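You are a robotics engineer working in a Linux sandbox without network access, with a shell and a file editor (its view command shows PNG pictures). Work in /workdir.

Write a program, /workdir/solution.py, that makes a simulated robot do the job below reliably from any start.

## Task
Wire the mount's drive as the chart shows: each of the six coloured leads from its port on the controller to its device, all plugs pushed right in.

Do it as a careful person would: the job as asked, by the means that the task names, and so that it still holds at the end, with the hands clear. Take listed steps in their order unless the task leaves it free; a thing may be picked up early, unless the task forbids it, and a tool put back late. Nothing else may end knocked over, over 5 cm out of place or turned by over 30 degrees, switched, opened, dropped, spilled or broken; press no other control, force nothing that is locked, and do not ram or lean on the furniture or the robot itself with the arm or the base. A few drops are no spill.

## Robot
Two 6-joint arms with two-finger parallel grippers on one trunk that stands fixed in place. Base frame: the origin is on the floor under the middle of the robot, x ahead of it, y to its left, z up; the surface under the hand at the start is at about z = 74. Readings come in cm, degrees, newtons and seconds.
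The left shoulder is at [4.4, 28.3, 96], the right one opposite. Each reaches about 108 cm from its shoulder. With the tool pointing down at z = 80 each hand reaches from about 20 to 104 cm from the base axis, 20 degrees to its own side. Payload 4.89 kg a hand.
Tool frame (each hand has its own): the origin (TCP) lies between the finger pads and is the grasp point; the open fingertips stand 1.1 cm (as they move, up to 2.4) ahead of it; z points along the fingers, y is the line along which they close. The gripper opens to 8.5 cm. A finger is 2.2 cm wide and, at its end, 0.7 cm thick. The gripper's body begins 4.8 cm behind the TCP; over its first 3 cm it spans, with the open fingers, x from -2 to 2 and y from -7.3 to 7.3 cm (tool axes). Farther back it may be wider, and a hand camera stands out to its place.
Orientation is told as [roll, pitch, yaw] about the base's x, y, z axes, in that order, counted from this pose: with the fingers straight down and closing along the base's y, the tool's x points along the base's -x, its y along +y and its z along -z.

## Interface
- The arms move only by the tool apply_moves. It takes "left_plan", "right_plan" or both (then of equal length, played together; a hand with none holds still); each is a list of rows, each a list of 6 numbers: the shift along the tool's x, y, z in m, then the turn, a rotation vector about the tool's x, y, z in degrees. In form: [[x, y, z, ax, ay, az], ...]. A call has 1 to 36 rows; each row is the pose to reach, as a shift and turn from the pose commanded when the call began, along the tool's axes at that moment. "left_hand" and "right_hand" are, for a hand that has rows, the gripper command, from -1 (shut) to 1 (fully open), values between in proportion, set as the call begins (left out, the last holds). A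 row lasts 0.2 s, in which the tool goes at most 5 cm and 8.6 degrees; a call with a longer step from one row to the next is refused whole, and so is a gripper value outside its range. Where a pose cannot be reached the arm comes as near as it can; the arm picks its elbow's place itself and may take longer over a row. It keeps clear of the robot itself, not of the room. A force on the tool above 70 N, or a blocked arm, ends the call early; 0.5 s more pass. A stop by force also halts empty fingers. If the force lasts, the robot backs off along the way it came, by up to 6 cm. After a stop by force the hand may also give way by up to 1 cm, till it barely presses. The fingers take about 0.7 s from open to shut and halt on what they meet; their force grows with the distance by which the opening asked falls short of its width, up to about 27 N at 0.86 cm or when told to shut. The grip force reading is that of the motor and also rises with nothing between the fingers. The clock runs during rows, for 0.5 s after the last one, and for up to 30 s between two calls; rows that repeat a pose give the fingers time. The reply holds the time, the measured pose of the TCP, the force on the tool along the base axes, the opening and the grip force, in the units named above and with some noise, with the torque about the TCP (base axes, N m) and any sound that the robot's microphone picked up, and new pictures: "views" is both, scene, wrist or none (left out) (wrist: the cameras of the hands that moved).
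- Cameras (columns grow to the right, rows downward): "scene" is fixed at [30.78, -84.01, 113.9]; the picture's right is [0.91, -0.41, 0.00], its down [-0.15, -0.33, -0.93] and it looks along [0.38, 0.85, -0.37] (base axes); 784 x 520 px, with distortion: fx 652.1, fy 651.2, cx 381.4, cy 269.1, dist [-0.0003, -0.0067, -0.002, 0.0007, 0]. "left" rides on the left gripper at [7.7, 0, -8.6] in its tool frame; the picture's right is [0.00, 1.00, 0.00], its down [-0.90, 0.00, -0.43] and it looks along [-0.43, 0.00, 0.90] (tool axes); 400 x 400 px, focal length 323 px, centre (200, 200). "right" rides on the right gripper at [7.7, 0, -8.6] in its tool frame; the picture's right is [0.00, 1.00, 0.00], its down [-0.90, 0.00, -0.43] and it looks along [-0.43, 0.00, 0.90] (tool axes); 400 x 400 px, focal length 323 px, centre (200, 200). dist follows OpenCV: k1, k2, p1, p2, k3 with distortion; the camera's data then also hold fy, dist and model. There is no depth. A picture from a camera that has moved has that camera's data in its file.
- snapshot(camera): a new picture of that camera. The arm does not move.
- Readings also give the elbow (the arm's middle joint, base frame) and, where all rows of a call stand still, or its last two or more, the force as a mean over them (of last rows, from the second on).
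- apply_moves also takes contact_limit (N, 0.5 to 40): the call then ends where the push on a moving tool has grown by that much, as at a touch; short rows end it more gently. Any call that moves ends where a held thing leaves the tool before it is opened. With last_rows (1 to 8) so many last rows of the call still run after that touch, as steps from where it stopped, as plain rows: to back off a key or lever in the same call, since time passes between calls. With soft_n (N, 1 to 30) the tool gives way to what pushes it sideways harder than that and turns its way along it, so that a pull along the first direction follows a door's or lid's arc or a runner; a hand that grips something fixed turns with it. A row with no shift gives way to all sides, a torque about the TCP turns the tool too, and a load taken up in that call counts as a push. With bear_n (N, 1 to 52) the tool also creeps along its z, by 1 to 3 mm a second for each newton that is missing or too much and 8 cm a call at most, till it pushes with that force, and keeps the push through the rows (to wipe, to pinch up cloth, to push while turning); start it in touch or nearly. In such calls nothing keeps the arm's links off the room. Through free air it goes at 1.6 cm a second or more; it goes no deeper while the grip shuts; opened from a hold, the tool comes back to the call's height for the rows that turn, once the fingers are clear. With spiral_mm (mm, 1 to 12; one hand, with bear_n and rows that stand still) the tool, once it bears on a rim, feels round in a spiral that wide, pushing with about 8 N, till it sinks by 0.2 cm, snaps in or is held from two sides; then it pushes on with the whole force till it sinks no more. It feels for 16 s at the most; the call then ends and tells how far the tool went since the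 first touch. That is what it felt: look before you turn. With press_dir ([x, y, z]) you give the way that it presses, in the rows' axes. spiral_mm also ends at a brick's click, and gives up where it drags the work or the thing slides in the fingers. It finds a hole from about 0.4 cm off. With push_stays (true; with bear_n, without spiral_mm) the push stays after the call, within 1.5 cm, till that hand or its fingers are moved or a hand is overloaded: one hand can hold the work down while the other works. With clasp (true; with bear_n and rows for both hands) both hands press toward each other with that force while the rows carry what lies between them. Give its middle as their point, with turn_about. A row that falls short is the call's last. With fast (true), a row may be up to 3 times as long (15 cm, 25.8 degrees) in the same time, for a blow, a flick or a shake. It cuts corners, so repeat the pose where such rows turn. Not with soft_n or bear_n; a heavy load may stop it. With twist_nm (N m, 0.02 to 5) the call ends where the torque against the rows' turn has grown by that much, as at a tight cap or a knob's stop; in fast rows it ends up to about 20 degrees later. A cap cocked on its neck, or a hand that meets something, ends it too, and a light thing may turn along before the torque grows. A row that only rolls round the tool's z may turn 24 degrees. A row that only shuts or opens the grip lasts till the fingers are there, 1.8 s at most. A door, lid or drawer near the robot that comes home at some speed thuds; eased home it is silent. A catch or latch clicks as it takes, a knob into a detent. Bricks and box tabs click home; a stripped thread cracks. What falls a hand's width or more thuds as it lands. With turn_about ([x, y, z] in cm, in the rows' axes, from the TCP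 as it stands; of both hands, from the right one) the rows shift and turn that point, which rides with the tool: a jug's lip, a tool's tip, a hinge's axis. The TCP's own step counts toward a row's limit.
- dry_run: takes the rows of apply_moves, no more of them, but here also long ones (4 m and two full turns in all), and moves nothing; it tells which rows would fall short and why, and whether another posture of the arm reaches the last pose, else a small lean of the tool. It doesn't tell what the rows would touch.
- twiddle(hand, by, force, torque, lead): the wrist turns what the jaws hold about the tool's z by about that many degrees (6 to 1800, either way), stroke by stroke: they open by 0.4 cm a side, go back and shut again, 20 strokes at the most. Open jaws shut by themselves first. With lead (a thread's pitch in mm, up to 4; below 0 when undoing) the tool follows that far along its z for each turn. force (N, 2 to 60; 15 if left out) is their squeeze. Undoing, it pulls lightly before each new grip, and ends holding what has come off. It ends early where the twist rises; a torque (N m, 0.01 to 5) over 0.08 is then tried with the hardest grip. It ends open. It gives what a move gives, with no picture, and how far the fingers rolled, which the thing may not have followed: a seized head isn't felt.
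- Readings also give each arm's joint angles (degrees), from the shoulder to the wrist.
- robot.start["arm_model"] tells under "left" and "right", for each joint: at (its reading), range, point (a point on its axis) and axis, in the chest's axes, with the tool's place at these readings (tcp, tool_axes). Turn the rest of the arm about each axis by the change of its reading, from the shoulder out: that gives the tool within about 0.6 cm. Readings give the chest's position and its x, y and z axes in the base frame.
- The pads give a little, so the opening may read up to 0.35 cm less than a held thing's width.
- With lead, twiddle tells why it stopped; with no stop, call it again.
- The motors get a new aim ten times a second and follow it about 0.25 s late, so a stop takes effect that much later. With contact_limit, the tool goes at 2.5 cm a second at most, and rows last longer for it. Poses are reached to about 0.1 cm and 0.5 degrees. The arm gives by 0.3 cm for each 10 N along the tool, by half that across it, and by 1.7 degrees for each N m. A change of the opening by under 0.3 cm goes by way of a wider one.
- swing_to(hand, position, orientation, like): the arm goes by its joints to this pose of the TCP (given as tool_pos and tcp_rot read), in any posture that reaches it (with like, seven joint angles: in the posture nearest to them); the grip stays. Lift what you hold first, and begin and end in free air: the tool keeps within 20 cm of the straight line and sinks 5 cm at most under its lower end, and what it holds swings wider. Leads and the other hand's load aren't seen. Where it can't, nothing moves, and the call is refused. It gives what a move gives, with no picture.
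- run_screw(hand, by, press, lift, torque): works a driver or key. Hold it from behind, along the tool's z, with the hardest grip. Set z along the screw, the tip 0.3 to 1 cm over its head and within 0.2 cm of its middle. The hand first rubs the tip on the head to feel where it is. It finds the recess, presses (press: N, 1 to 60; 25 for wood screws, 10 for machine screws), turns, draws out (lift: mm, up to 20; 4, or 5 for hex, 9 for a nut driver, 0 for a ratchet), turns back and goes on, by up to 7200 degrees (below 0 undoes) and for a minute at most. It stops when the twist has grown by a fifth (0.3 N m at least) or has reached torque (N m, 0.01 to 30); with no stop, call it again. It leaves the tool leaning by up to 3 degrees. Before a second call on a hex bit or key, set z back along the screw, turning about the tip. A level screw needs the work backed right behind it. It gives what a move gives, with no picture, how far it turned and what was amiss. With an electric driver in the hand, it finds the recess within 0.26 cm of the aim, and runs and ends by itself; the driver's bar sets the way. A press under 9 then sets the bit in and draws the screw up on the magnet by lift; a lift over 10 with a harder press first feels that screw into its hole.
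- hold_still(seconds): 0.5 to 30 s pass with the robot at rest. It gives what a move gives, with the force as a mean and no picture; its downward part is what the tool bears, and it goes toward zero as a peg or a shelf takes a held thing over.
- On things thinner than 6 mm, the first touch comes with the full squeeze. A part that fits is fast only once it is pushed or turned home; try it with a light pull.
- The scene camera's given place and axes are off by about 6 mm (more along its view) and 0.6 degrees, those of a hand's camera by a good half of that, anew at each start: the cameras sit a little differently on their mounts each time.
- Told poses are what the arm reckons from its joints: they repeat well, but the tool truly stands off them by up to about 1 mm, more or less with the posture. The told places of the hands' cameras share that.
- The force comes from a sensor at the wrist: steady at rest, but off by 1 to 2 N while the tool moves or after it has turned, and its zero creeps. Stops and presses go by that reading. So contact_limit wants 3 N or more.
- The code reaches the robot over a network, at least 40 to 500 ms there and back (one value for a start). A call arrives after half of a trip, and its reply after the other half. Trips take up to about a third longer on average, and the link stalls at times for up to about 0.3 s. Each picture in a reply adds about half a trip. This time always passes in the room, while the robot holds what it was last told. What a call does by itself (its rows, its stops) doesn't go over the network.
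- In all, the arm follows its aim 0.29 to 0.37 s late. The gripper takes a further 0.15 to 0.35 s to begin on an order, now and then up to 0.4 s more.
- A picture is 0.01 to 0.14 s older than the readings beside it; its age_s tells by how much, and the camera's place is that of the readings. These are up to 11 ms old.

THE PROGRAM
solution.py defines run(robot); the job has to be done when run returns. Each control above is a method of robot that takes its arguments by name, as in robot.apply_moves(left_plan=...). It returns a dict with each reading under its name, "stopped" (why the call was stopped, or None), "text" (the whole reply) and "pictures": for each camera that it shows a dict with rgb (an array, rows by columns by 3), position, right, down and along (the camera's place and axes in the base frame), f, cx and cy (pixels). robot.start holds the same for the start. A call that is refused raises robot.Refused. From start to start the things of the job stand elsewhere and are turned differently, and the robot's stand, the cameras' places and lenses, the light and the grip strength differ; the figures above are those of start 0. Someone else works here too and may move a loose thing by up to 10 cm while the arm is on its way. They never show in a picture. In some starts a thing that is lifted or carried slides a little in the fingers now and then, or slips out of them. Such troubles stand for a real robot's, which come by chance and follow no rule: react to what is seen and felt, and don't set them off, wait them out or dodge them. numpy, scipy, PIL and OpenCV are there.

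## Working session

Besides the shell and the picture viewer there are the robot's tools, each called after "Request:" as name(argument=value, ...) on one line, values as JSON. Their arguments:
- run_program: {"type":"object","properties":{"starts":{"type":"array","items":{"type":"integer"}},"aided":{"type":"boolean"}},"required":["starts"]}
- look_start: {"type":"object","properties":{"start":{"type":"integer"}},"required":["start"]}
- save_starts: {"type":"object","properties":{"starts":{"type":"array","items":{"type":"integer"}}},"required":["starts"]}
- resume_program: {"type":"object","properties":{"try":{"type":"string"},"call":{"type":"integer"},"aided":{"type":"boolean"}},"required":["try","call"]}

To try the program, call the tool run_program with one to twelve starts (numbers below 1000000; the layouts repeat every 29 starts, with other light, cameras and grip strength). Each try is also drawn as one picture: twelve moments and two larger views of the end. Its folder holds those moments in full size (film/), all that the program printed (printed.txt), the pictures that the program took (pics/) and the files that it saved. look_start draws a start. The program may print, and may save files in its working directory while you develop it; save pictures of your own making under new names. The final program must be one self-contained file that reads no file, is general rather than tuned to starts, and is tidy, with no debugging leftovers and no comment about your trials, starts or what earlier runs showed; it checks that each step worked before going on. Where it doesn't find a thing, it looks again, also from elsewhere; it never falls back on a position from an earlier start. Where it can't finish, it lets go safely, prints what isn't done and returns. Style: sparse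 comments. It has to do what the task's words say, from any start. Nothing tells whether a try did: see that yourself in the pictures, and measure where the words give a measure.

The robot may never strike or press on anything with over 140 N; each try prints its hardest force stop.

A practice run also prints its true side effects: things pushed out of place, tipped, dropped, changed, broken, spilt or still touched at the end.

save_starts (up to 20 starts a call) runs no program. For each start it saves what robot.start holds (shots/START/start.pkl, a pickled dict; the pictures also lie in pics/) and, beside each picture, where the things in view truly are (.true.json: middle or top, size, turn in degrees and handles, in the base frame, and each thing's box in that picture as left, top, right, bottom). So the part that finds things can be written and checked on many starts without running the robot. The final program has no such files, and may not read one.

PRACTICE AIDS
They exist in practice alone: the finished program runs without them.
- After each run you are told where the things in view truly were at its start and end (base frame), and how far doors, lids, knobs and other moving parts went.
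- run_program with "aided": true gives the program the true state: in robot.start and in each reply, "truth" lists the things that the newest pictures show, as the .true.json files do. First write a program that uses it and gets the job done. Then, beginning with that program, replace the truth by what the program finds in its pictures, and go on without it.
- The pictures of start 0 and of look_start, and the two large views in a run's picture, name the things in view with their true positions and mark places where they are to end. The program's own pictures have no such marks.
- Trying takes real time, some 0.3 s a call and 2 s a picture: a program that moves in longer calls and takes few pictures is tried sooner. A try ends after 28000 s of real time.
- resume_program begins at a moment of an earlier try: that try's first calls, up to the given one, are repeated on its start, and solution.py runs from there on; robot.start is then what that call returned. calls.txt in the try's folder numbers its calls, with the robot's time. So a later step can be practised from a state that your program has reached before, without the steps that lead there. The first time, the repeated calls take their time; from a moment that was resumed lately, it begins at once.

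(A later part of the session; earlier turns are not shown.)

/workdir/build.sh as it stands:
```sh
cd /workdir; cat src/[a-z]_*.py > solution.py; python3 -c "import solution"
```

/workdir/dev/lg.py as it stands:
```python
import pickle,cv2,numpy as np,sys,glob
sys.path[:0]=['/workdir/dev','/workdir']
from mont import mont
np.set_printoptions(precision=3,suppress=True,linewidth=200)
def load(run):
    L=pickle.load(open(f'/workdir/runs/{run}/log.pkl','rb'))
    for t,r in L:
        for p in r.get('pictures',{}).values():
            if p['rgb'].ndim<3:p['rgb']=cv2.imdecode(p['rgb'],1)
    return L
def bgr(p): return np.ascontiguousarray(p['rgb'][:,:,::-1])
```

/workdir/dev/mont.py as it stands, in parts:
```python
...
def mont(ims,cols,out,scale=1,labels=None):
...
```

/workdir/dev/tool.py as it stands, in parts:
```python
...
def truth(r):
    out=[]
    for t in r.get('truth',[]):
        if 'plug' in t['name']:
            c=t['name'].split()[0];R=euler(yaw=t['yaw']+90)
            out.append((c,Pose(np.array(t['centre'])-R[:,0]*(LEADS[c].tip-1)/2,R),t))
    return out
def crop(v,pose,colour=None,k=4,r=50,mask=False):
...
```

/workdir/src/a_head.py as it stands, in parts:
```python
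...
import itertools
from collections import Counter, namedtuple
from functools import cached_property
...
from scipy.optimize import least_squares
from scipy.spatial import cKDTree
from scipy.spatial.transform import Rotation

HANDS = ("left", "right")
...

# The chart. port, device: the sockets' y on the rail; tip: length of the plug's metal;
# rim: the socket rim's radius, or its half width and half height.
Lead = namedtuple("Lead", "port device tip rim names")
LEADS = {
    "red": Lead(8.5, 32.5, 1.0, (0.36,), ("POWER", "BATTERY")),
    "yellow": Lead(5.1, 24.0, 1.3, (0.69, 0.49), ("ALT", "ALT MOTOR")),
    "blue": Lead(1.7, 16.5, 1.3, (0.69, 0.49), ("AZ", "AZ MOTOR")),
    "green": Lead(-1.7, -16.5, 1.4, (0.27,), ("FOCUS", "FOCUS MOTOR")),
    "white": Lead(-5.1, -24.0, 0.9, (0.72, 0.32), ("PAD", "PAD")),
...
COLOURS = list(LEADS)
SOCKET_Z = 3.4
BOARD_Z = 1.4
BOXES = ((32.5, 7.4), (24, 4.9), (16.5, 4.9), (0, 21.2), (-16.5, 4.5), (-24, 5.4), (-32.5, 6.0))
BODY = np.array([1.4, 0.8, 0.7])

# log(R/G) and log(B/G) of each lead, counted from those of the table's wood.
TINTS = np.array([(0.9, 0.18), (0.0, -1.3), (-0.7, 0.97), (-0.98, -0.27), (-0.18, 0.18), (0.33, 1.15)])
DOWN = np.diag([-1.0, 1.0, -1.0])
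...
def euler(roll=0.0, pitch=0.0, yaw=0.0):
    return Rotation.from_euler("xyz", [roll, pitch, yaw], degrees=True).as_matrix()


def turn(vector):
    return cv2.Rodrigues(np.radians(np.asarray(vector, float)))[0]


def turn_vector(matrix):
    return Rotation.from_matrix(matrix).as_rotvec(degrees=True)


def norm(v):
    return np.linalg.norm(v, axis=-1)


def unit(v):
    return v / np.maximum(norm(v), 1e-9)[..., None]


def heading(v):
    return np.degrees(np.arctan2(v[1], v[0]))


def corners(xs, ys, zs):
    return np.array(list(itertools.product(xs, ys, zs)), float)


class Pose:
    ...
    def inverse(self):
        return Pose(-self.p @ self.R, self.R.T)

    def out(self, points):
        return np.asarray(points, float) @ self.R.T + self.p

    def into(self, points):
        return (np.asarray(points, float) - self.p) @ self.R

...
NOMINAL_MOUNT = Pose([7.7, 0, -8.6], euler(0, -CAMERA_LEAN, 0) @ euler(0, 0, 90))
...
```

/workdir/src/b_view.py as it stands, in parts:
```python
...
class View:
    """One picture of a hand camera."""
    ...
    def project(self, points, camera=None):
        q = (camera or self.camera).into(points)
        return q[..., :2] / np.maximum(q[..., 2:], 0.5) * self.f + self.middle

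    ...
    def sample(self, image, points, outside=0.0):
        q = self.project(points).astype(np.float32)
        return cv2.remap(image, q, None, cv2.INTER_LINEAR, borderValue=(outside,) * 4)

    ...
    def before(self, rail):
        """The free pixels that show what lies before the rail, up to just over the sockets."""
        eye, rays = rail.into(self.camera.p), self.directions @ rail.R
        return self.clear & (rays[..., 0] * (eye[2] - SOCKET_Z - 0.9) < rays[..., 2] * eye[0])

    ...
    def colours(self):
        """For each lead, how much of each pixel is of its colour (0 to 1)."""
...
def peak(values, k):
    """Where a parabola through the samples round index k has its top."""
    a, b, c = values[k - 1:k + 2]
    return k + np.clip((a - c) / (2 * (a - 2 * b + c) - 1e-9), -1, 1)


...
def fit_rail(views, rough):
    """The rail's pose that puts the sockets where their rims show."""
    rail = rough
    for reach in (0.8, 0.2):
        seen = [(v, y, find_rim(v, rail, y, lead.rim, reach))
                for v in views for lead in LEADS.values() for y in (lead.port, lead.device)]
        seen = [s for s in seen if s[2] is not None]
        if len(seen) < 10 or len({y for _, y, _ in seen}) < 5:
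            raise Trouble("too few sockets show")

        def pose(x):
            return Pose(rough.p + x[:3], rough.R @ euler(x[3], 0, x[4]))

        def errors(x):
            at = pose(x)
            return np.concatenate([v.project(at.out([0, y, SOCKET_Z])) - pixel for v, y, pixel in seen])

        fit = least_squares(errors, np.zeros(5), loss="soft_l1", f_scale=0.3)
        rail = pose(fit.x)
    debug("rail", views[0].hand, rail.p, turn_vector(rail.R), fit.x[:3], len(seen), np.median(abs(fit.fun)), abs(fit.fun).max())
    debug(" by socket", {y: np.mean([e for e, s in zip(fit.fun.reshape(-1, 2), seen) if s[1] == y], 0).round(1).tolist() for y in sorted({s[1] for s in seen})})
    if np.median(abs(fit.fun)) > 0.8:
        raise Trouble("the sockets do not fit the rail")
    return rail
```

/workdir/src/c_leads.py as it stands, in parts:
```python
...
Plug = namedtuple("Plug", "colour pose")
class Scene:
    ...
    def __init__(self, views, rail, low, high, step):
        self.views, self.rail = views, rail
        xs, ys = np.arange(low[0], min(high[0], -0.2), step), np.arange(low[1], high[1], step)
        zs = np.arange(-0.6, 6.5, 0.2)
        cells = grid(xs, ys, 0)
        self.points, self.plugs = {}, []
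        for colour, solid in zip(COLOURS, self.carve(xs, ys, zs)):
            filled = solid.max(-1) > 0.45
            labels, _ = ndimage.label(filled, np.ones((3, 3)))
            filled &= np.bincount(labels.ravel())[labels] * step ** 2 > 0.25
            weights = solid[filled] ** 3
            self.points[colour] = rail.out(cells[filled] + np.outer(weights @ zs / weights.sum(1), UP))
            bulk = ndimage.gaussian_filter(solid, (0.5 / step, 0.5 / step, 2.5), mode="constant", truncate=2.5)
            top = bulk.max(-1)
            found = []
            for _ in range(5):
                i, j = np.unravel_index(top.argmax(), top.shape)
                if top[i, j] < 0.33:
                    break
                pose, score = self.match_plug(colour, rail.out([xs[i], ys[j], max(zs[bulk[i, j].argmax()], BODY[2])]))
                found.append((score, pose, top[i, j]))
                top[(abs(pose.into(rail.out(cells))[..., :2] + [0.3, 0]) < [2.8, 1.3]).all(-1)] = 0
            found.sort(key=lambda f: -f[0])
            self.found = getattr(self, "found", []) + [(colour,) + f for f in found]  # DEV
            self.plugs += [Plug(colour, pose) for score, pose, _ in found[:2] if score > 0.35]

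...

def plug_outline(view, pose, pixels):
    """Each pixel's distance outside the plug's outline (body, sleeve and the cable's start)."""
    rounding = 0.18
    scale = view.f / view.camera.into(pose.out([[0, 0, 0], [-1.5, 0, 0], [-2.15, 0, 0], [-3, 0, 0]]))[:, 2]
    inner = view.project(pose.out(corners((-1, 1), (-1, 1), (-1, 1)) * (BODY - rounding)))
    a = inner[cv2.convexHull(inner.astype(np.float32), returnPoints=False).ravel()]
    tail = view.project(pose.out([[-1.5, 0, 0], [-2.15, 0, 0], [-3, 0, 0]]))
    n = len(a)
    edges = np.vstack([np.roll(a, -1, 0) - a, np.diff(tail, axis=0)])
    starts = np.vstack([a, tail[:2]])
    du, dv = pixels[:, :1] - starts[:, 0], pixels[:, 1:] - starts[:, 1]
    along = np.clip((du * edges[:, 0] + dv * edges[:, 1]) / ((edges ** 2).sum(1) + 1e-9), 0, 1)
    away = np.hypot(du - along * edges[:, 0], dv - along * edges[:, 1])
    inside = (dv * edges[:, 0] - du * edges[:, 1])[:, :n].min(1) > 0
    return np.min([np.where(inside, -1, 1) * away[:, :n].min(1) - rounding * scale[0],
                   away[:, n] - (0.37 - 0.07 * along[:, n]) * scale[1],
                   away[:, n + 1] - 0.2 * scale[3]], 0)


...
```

View /workdir/v/a.png

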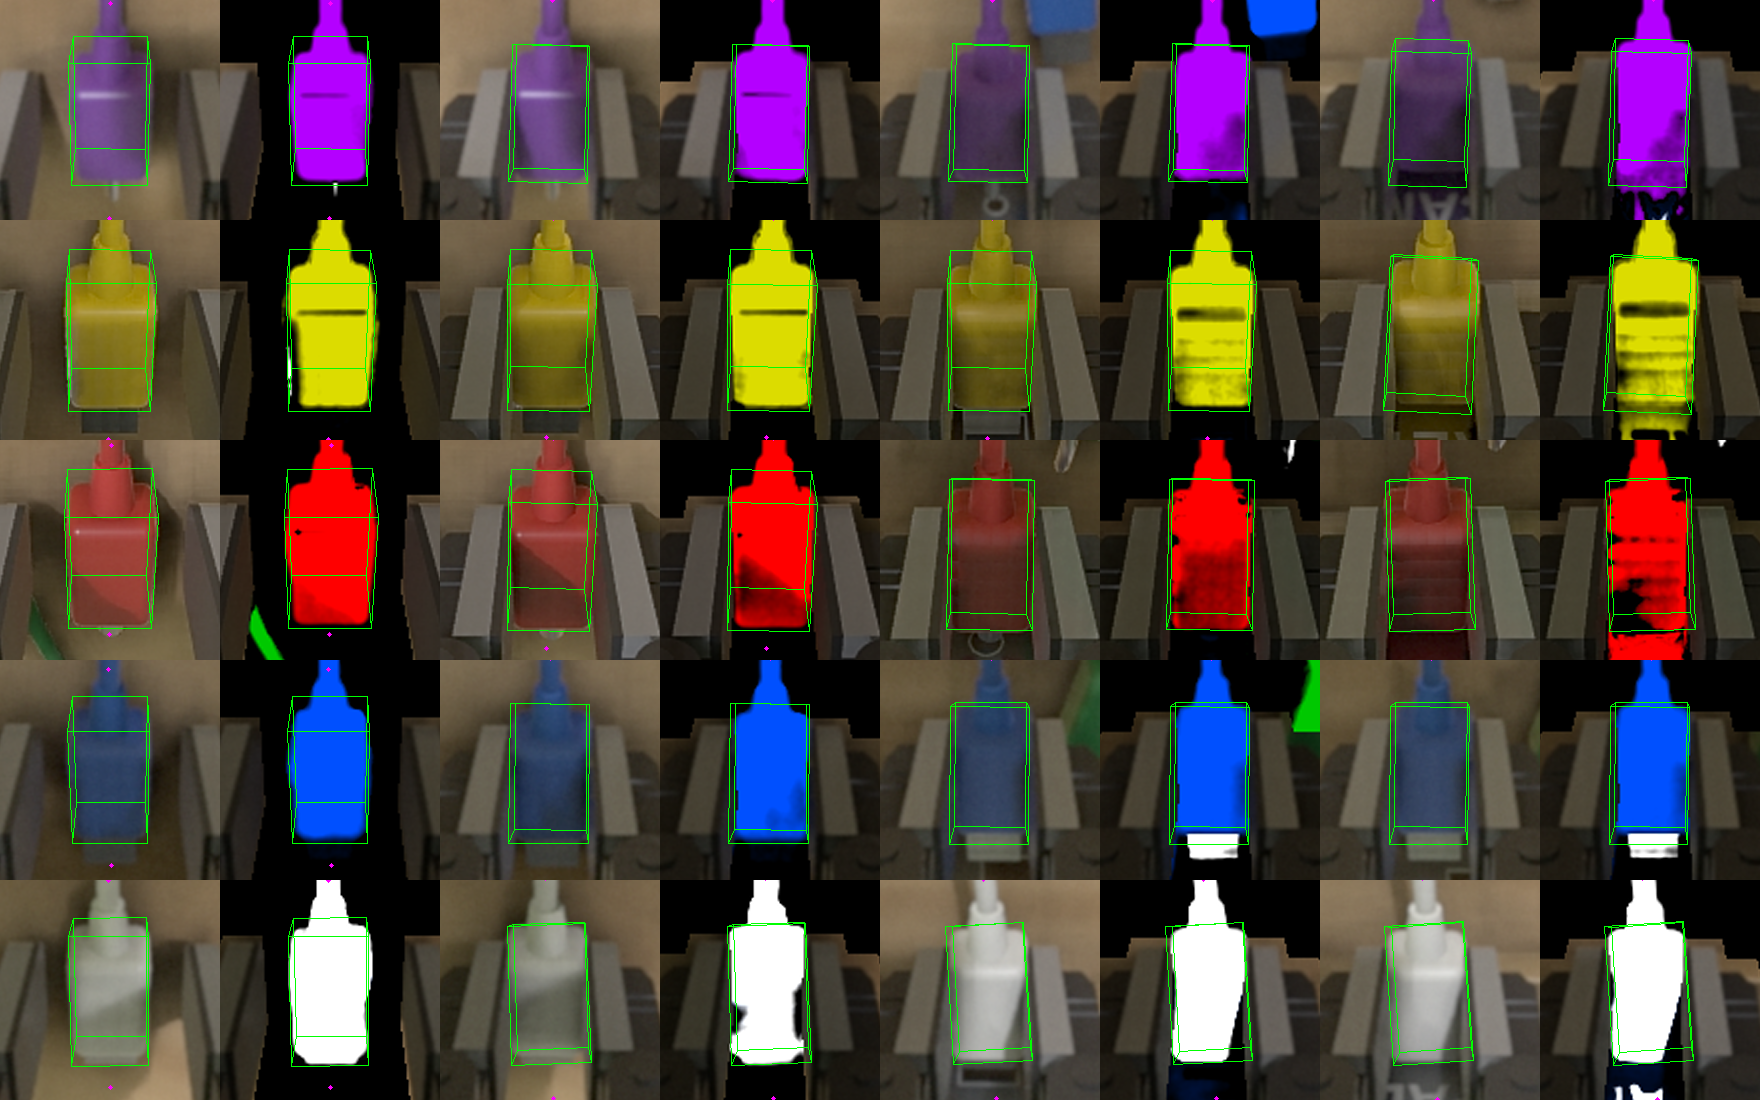

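```bash
cd /workdir/dev && python3 - <<'E'
from tool import *
L=load('006_start0')
C=pickle.load(open('cal5.pkl','rb'))
M={h:Pose(C['005_start0',h][:3],NOMINAL_MOUNT.R@turn(C['005_start0',h][3:])) for h in HANDS}
ims=[]
for k,(t,r) in enumerate(L):
    if t in('down','above'):
        h='right' if k<22 or k>52 else 'left'
        v=View(r,h,M[h])
        for c,P,tt in truth(r):
            u=v.project(P.p)
            if (u>30).all() and (u<370).all() and v.camera.into(P.p)[2]<17:
                ims.append(crop(v,P,c,k=3,r=60));print(k,c,tt['centre'],tt['size'],tt['tilt'])
mont(ims[:15],5,'../v/a.png')
E
```

```text
1 blue [74.5, -13.0, 74.7] [1.6, 1.4, 5.1] 90
22 yellow [71.6, 22.5, 74.7] [1.6, 1.4, 5.1] 90
22 yellow [74.3, 16.7, 74.7] [1.6, 1.4, 5.1] 90
23 yellow [74.3, 16.7, 74.7] [1.6, 1.4, 5.1] 90
43 red [66.2, 14.4, 74.7] [1.6, 1.4, 4.8] 90
43 red [63.2, 8.7, 74.7] [1.6, 1.4, 4.8] 90
44 red [63.2, 8.7, 74.7] [1.6, 1.4, 4.8] 90
54 blue [74.1, -6.7, 74.7] [1.6, 1.4, 5.1] 90
54 blue [74.5, -13.0, 74.7] [1.6, 1.4, 5.1] 90
54 green [76.2, -1.9, 74.7] [1.6, 1.4, 5.2] 90
64 white [61.2, -32.0, 74.7] [1.6, 1.4, 4.7] 90
64 white [64.7, -37.4, 74.7] [1.6, 1.4, 4.7] 90
```

View /workdir/v/a.png

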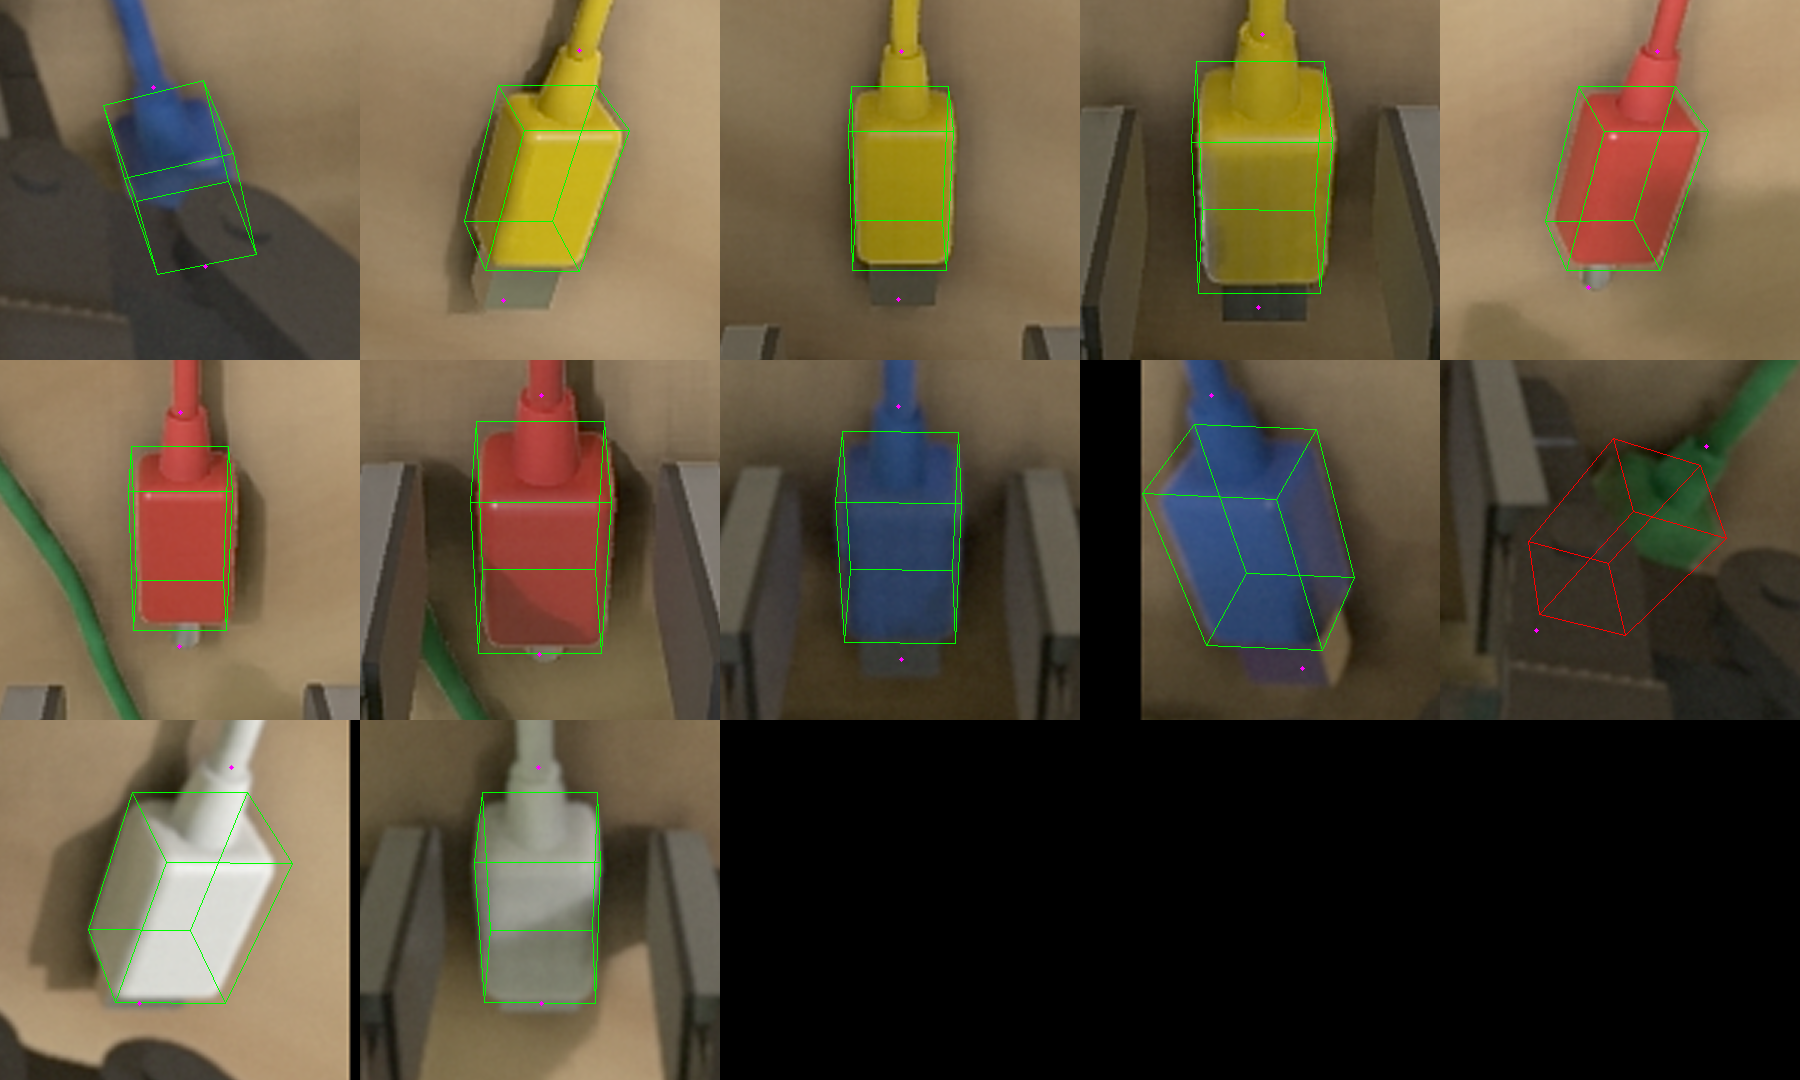

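```bash
cd /workdir && cp src/c_leads.py dev/old_c_leads.py && python3 - <<'E'
import re
s=open('src/c_leads.py').read()
i=s.index('def plug_outline')
s=s[:i].rstrip()+'''

    def cable(self, plug):
        """Points 1 cm apart along a plug's cable, as far as it can be followed."""
        path, way = [plug.pose.out([-SLEEVE_END, 0, 0])], -plug.pose.R[:, 0]
        while len(path) < CABLE_LENGTH:
            offsets = self.points[plug.colour] - path[-1]
            distance, ahead = norm(offsets[:, :2]), unit(offsets[:, :2]) @ unit(way[:2])
            sectors = [(distance > 0.7) & (distance < reach) & (ahead > 0.77) for reach in (1.4, 2.4, 3.6)]
            near = next((sector for sector in sectors if sector.sum() > 1), None)
            if near is None:
                break
            way = unit(np.average(offsets[near], 0, ahead[near] ** 8))
            path.append(path[-1] + way)
        return np.array(path)

    def crowding(self, colour, pose, floor, width=BODY[1], margin=0.0):
        """How much of the leads (cm2) lies higher than floor where the fingers would close on pose."""
        level, area = Pose(pose.p, euler(yaw=heading(pose.R[:, 0]))), 0.0
        for other, points in self.points.items():
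            x, y, z = level.into(points[points[:, 2] > floor]).T
            inside = (np.clip((1.7 + margin - abs(x + 0.15 + 0.2 * z)) / 0.4, 0, 1)
                      * np.clip((width + 1.8 + margin - abs(y)) / 0.7, 0, 1))
            area += inside[(other != colour) | (abs(y) > width + 0.45 + margin)].sum()
        return area * self.step ** 2


def plug_outline(view, pose):
    """Points on the outline of a plug's body and sleeve (plug's frame) and its normals in the picture."""
    rounding = 0.2
    eye = pose.into(view.camera.p)
    inner = corners((-1, 1), (-1, 1), (-1, 1)) * (BODY - rounding)
    ring = inner[cv2.convexHull(view.project(pose.out(inner)).astype(np.float32), returnPoints=False).ravel()]
    root, end = np.array([[-BODY[0], 0, 0], [-SLEEVE_END, 0, 0]])
    edges = [(a, b, rounding, rounding) for a, b in zip(ring, np.roll(ring, -1, 0))]
    edges += [(root, end, 0.46, 0.33), (end, root, 0.33, 0.46)]
    planes = np.array([unit(np.cross(b - a, a - eye)) for a, b, _, _ in edges])
    points, outward = [], []
    for k, (a, b, radius_a, radius_b) in enumerate(edges):
        count = int(norm(np.cross(b - a, unit(a - eye))) / 0.1) + 1
        share = (np.arange(count)[:, None] + 0.5) / count
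        line = a + share * (b - a) + planes[k] * (radius_a + share * (radius_b - radius_a))
        if k >= len(ring):
            line = line[((line - eye) @ planes[:-2].T).max(1) > rounding + 0.08]
        elif planes[k, 0] < -0.05:
            line = line[abs(line @ planes[-1]) > 0.48]
        points += list(line)
        outward += [planes[k]] * len(line)
    points = np.array(points)
    pixels = view.project(pose.out(points))
    return points, pixels, unit(view.project(pose.out(points + 0.01 * np.array(outward))) - pixels)


def plug_edges(view, colour, pose, reach):
    """Outline points, where an edge shows within reach of each, the normals and the edges' weights."""
    points, pixels, normals = plug_outline(view, pose)
    scale = view.f / view.camera.into(pose.p)[2]
    steps = np.arange(-int(2 * reach * scale) - 8, int(2 * reach * scale) + 9) / 2
    lines = (pixels[:, None] + steps[:, None] * normals[:, None]).astype(np.float32)
    rgb, own, clear = (cv2.remap(image.astype(np.float32), lines, None, cv2.INTER_LINEAR)
                       for image in (view.rgb, view.colours[COLOURS.index(colour)], view.clear))
    slope = norm(ndimage.gaussian_filter1d(rgb, 1.6, 1, order=1)) / (rgb.mean((1, 2))[:, None] + 20)
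    ends = ndimage.uniform_filter1d(own, 5, 1)
    ends = np.clip(ends[:, 2:-10] - ends[:, 10:-2], 0, 1) * (clear[:, 6:-6] > 0.99)
    strength = np.sqrt(slope[:, 6:-6]) * ends
    best = 1 + strength[:, 1:-1].argmax(1)
    offsets = np.array([steps[6] + peak(s, k) / 2 for s, k in zip(strength, best)])
    weights = np.clip(ends[np.arange(len(best)), best] / 0.5, 0, 1)
    shown = clear[:, len(steps) // 2] > 0.99
    return points[shown], (pixels + normals * offsets[:, None])[shown], normals[shown], weights[shown]


def fit_plug(views, colour, start, slack, reach=0.5):
    """The pose whose outline fits the views best, and the share of that outline that shows.
    slack: how far it is likely to lie from start, along and about the plug's axes."""
    def pose(x):
        return start @ Pose((x[:6] * slack)[:3], turn((x[:6] * slack)[3:]))

    def errors(x):
        at = pose(x)
        return 0.3 * x[6] + np.concatenate([((view.project(at.out(points)) - found) * normals).sum(1)
                                            for view, (points, found, normals, _) in zip(views, edges)])

    x = np.zeros(7)
    for reach, scale in ((reach, 3), (0.7 * reach, 2), (0.25, 1), (0.15, 0.7), (0.15, 0.7)):
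        edges = [plug_edges(view, colour, pose(x), reach) for view in views]
        weights = np.concatenate([edge[3] for edge in edges])
        if weights.sum() < 5:
            return start, 0.0
        for _ in range(4):
            error = errors(x)
            slopes = np.array([errors(x + step) - error for step in 0.01 * np.eye(7)]) / 0.01
            pull = slopes * weights / (scale ** 2 + error ** 2) / 4
            x -= np.linalg.solve(pull @ slopes.T + np.eye(7), pull @ error + x)
    fit_plug.x = x  # DEV
    return pose(x), float(np.mean(weights * (abs(errors(x)) < 1.3)))


'''
s=s.replace("self.views, self.rail = views, rail","self.views, self.rail, self.step = views, rail, step")
s=s.replace("if top[i, j] < 0.33:","if top[i, j] < 0.42:")
s=s.replace('''            self.plugs += [Plug(colour, pose) for score, pose, _ in found[:2] if score > 0.35]''',
'''            seats = rail.out([[-BODY[0], y, SOCKET_Z] for y in LEADS[colour].sockets])
            self.plugs[colour] = [Plug(colour, pose) for score, pose, _ in found
                                  if score > 0.3 and norm(seats - pose.p).min() > 1.5][:2]''')
s=s.replace("found.append((score, pose","found.append((score * top[i, j], pose")
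s=s.replace("self.points, self.plugs = {}, []","self.points, self.plugs = {}, {}")
open('src/c_leads.py','w').write(s)

s=open('src/a_head.py').read()
s=s.replace("from collections import Counter, namedtuple","from collections import Counter, namedtuple").replace("from scipy.spatial import cKDTree\n","")
s=s.replace("# The chart. port, device: the sockets' y on the rail; tip: length of the plug's metal;","# The chart. sockets: y of the port and of the device on the rail; tip: length of the plug's metal;")
s=s.replace('"port device tip rim names"','"sockets tip rim names"')
s=re.sub(r'Lead\((-?[\d.]+), (-?[\d.]+), ',r'Lead((\1, \2), ',s)
s=s.replace("BODY = np.array([1.4, 0.8, 0.7])","BODY = np.array([1.4, 0.8, 0.7])\nSLEEVE_END = 2.4\nCABLE_LENGTH = 36")
open('src/a_head.py','w').write(s)
s=open('src/b_view.py').read()
s=s.replace("for y in (lead.port, lead.device)","for y in lead.sockets")
s=s.replace('''"""The free pixels that show what lies before the rail, up to just over the sockets."""''','''"""The free pixels that have the table or the board behind them, not the boxes."""''')
s=s.replace("(eye[2] - SOCKET_Z - 0.9)","(eye[2] - BOARD_Z - 0.2)")
open('src/b_view.py','w').write(s)
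E
sh build.sh; cd dev; python3 - <<'E'
from tool import *
L=load('006_start0')
C=pickle.load(open('cal5.pkl','rb'))
M={h:Pose(C['005_start0',h][:3],NOMINAL_MOUNT.R@turn(C['005_start0',h][3:])) for h in HANDS}
R=euler(0,-12,0)@DOWN
G=Pose(-R@[0,0,2.1]-[0.1,0,0],R).inverse()
ims=[]
for k,(t,r) in enumerate(L):
    if t in('down','shut','lift','pre','done','up'):
        h='right' if k<22 or k>52 else 'left'
        v=View(r,h,M[h])
        if t!='up':P=v.tool@G
        c=COLOURS[np.argmax([v.sample(m,P.p[None,None])[0,0] for m in v.colours])]
        t0=time.time();F,mis=fit_plug([v],c,P,(.3,.1,0,0,0,3));b=fit_plug.x[6]
        F2,mis2=fit_plug([v],c,P,(.3,.1,0,0,10,3))
        e=P.inverse()@F
        print(k,t,c,e.p,turn_vector(e.R).round(1),round(mis,2),round(b*.3,2),F.p,round(time.time()-t0,2),turn_vector(P.R.T@F2.R)[1].round(1))
        o=crop(v,F,c,k=2,r=55)
        pts,found,n,w=plug_edges(v,c,F,.15)
        for q,ww in zip((found-v.project(F.p)+55)*2,w): cv2.circle(o,tuple(q.round().astype(int)),1,(255,255,255) if ww>.5 else (0,0,0),-1)
        ims+=[o]
mont(ims,7,'../v/a.png')
E
```

```text
1 down purple [-0.06  0.05  0.  ] [ 0.   0.  -0.3] 0.93 -0.19 [ 69.77 -18.03  74.74] 0.03 3.8
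2 shut purple [-0.09 -0.    0.  ] [ 0.  -0.  -0.7] 0.91 -0.18 [ 69.71 -18.07  74.77] 0.03 4.6
3 lift purple [-0.1  -0.04  0.  ] [0.  0.  0.2] 0.73 -0.11 [ 68.8  -18.01  78.62] 0.02 5.7
4 pre purple [-0.08  0.01  0.  ] [ 0.  -0.  -0.2] 0.71 -0.15 [ 75.38 -14.5   77.48] 0.02 4.2
5 pre purple [-0.06  0.04  0.  ] [ 0.   0.  -0.4] 0.76 -0.15 [ 76.33 -14.49  77.5 ] 0.03 3.4
19 done purple [0.66 0.02 0.  ] [-0.   0.  -0.5] 0.52 0.04 [ 78.81 -14.44  77.5 ] 0.03 -7.6
21 up purple [-0.07  0.03  0.  ] [-0.  -0.  -0.2] 1.0 -0.02 [ 78.08 -14.44  77.52] 0.03 -0.6
23 down yellow [-0.16  0.06  0.  ] [ 0.  -0.   0.2] 0.76 -0.41 [74.01 16.63 74.76] 0.03 3.1
24 shut yellow [-0.18 -0.   -0.  ] [ 0.   0.  -0.3] 0.79 -0.21 [74.02 16.57 74.76] 0.03 3.9
25 lift yellow [-0.24  0.02  0.  ] [ 0.  -0.  -0.7] 0.71 -0.13 [72.96 16.56 78.71] 0.02 5.9
26 pre yellow [-0.21 -0.01  0.  ] [0.  0.  0.1] 0.88 -0.21 [75.45 18.01 77.45] 0.02 4.5
27 pre yellow [-0.23 -0.    0.  ] [ 0.   0.  -0.9] 0.75 -0.16 [76.24 17.96 77.45] 0.03 4.7
40 done yellow [-0.19 -0.01  0.  ] [ 0.   0.  -0.3] 0.83 -0.21 [77.94 18.07 77.5 ] 0.03 3.6
42 up yellow [-0.14 -0.03  0.  ] [-0.  -0.   0.1] 0.97 -0.1 [78.   18.05 77.5 ] 0.03 1.3
44 down red [-0.08  0.05  0.  ] [ 0.  -0.  -0.1] 0.88 -0.24 [63.13  8.79 74.74] 0.03 4.4
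45 shut red [-0.08 -0.01  0.  ] [-0.  -0.   0.1] 0.77 -0.16 [63.1   8.75 74.74] 0.02 4.1
46 lift red [-0.08 -0.01  0.  ] [ 0.  -0.   0.7] 0.77 -0.13 [62.13  8.65 78.71] 0.02 4.5
47 pre red [-0.04 -0.01 -0.  ] [-0.   0.   0.2] 0.68 -0.12 [75.82  2.76 77.58] 0.02 2.5
48 pre red [-0.07  0.01  0.  ] [-0.  -0.  -0.7] 0.68 -0.13 [76.73  2.69 77.49] 0.03 3.8
50 done red [-0.14  0.03 -0.  ] [ 0.   0.  -0.4] 0.39 -0.1 [77.9   2.62 77.54] 0.03 5.2
52 up red [ 0.03 -0.    0.  ] [ 0.   0.  -0.3] 0.95 -0.06 [78.07  2.59 77.53] 0.03 -1.0
54 down blue [ 0.03 -0.01  0.  ] [0.  0.  0.7] 0.94 -0.21 [74.02 -6.7  74.67] 0.03 3.2
55 shut blue [-0.02  0.    0.  ] [-0.  -0.   0.1] 0.9 -0.14 [73.98 -6.7  74.68] 0.02 4.8
56 lift blue [-0.05 -0.02  0.  ] [-0.  -0.   0.6] 0.75 -0.08 [72.86 -6.77 78.7 ] 0.02 6.0
57 pre blue [-0.02 -0.   -0.  ] [-0.  -0.   0.1] 0.75 -0.12 [75.2  -4.72 77.68] 0.03 4.6
58 pre blue [-0.02 -0.    0.  ] [ 0.   0.  -0.1] 0.9 -0.13 [75.2  -4.71 77.67] 0.03 4.3
60 done blue [-0.02 -0.    0.  ] [ 0.  0. -0.] 0.85 -0.13 [74.95 -5.38 77.48] 0.02 4.7
62 up white [0. 0. 0.] [0. 0. 0.] 0.0 -0.08 [74.97 -5.38 77.48] 0.01 0.0
64 down white [ 0.27 -0.08  0.  ] [-0. -0. -0.] 0.96 0.19 [ 65.   -37.24  74.69] 0.03 -7.3
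65 shut white [0.26 0.02 0.  ] [ 0.  -0.   0.4] 0.85 0.13 [ 64.94 -37.15  74.71] 0.03 -8.9
66 lift white [0.24 0.02 0.  ] [-0.   0.   0.2] 0.9 0.08 [ 63.9  -37.27  78.66] 0.03 -7.0
67 pre white [0.04 0.01 0.  ] [0.  0.  0.3] 0.97 -0.09 [ 76.07 -29.8   77.4 ] 0.02 0.1
68 pre white [0.04 0.01 0.  ] [-0.  -0.   0.2] 0.9 -0.07 [ 76.94 -29.96  77.38] 0.02 0.0
79 done white [0.03 0.   0.  ] [-0.   0.  -0.1] 0.9 -0.07 [ 78.15 -29.94  77.45] 0.02 0.2
81 up white [0.02 0.02 0.  ] [ 0.  -0.   0.2] 1.0 0.25 [ 78.14 -29.92  77.45] 0.03 -0.8
```

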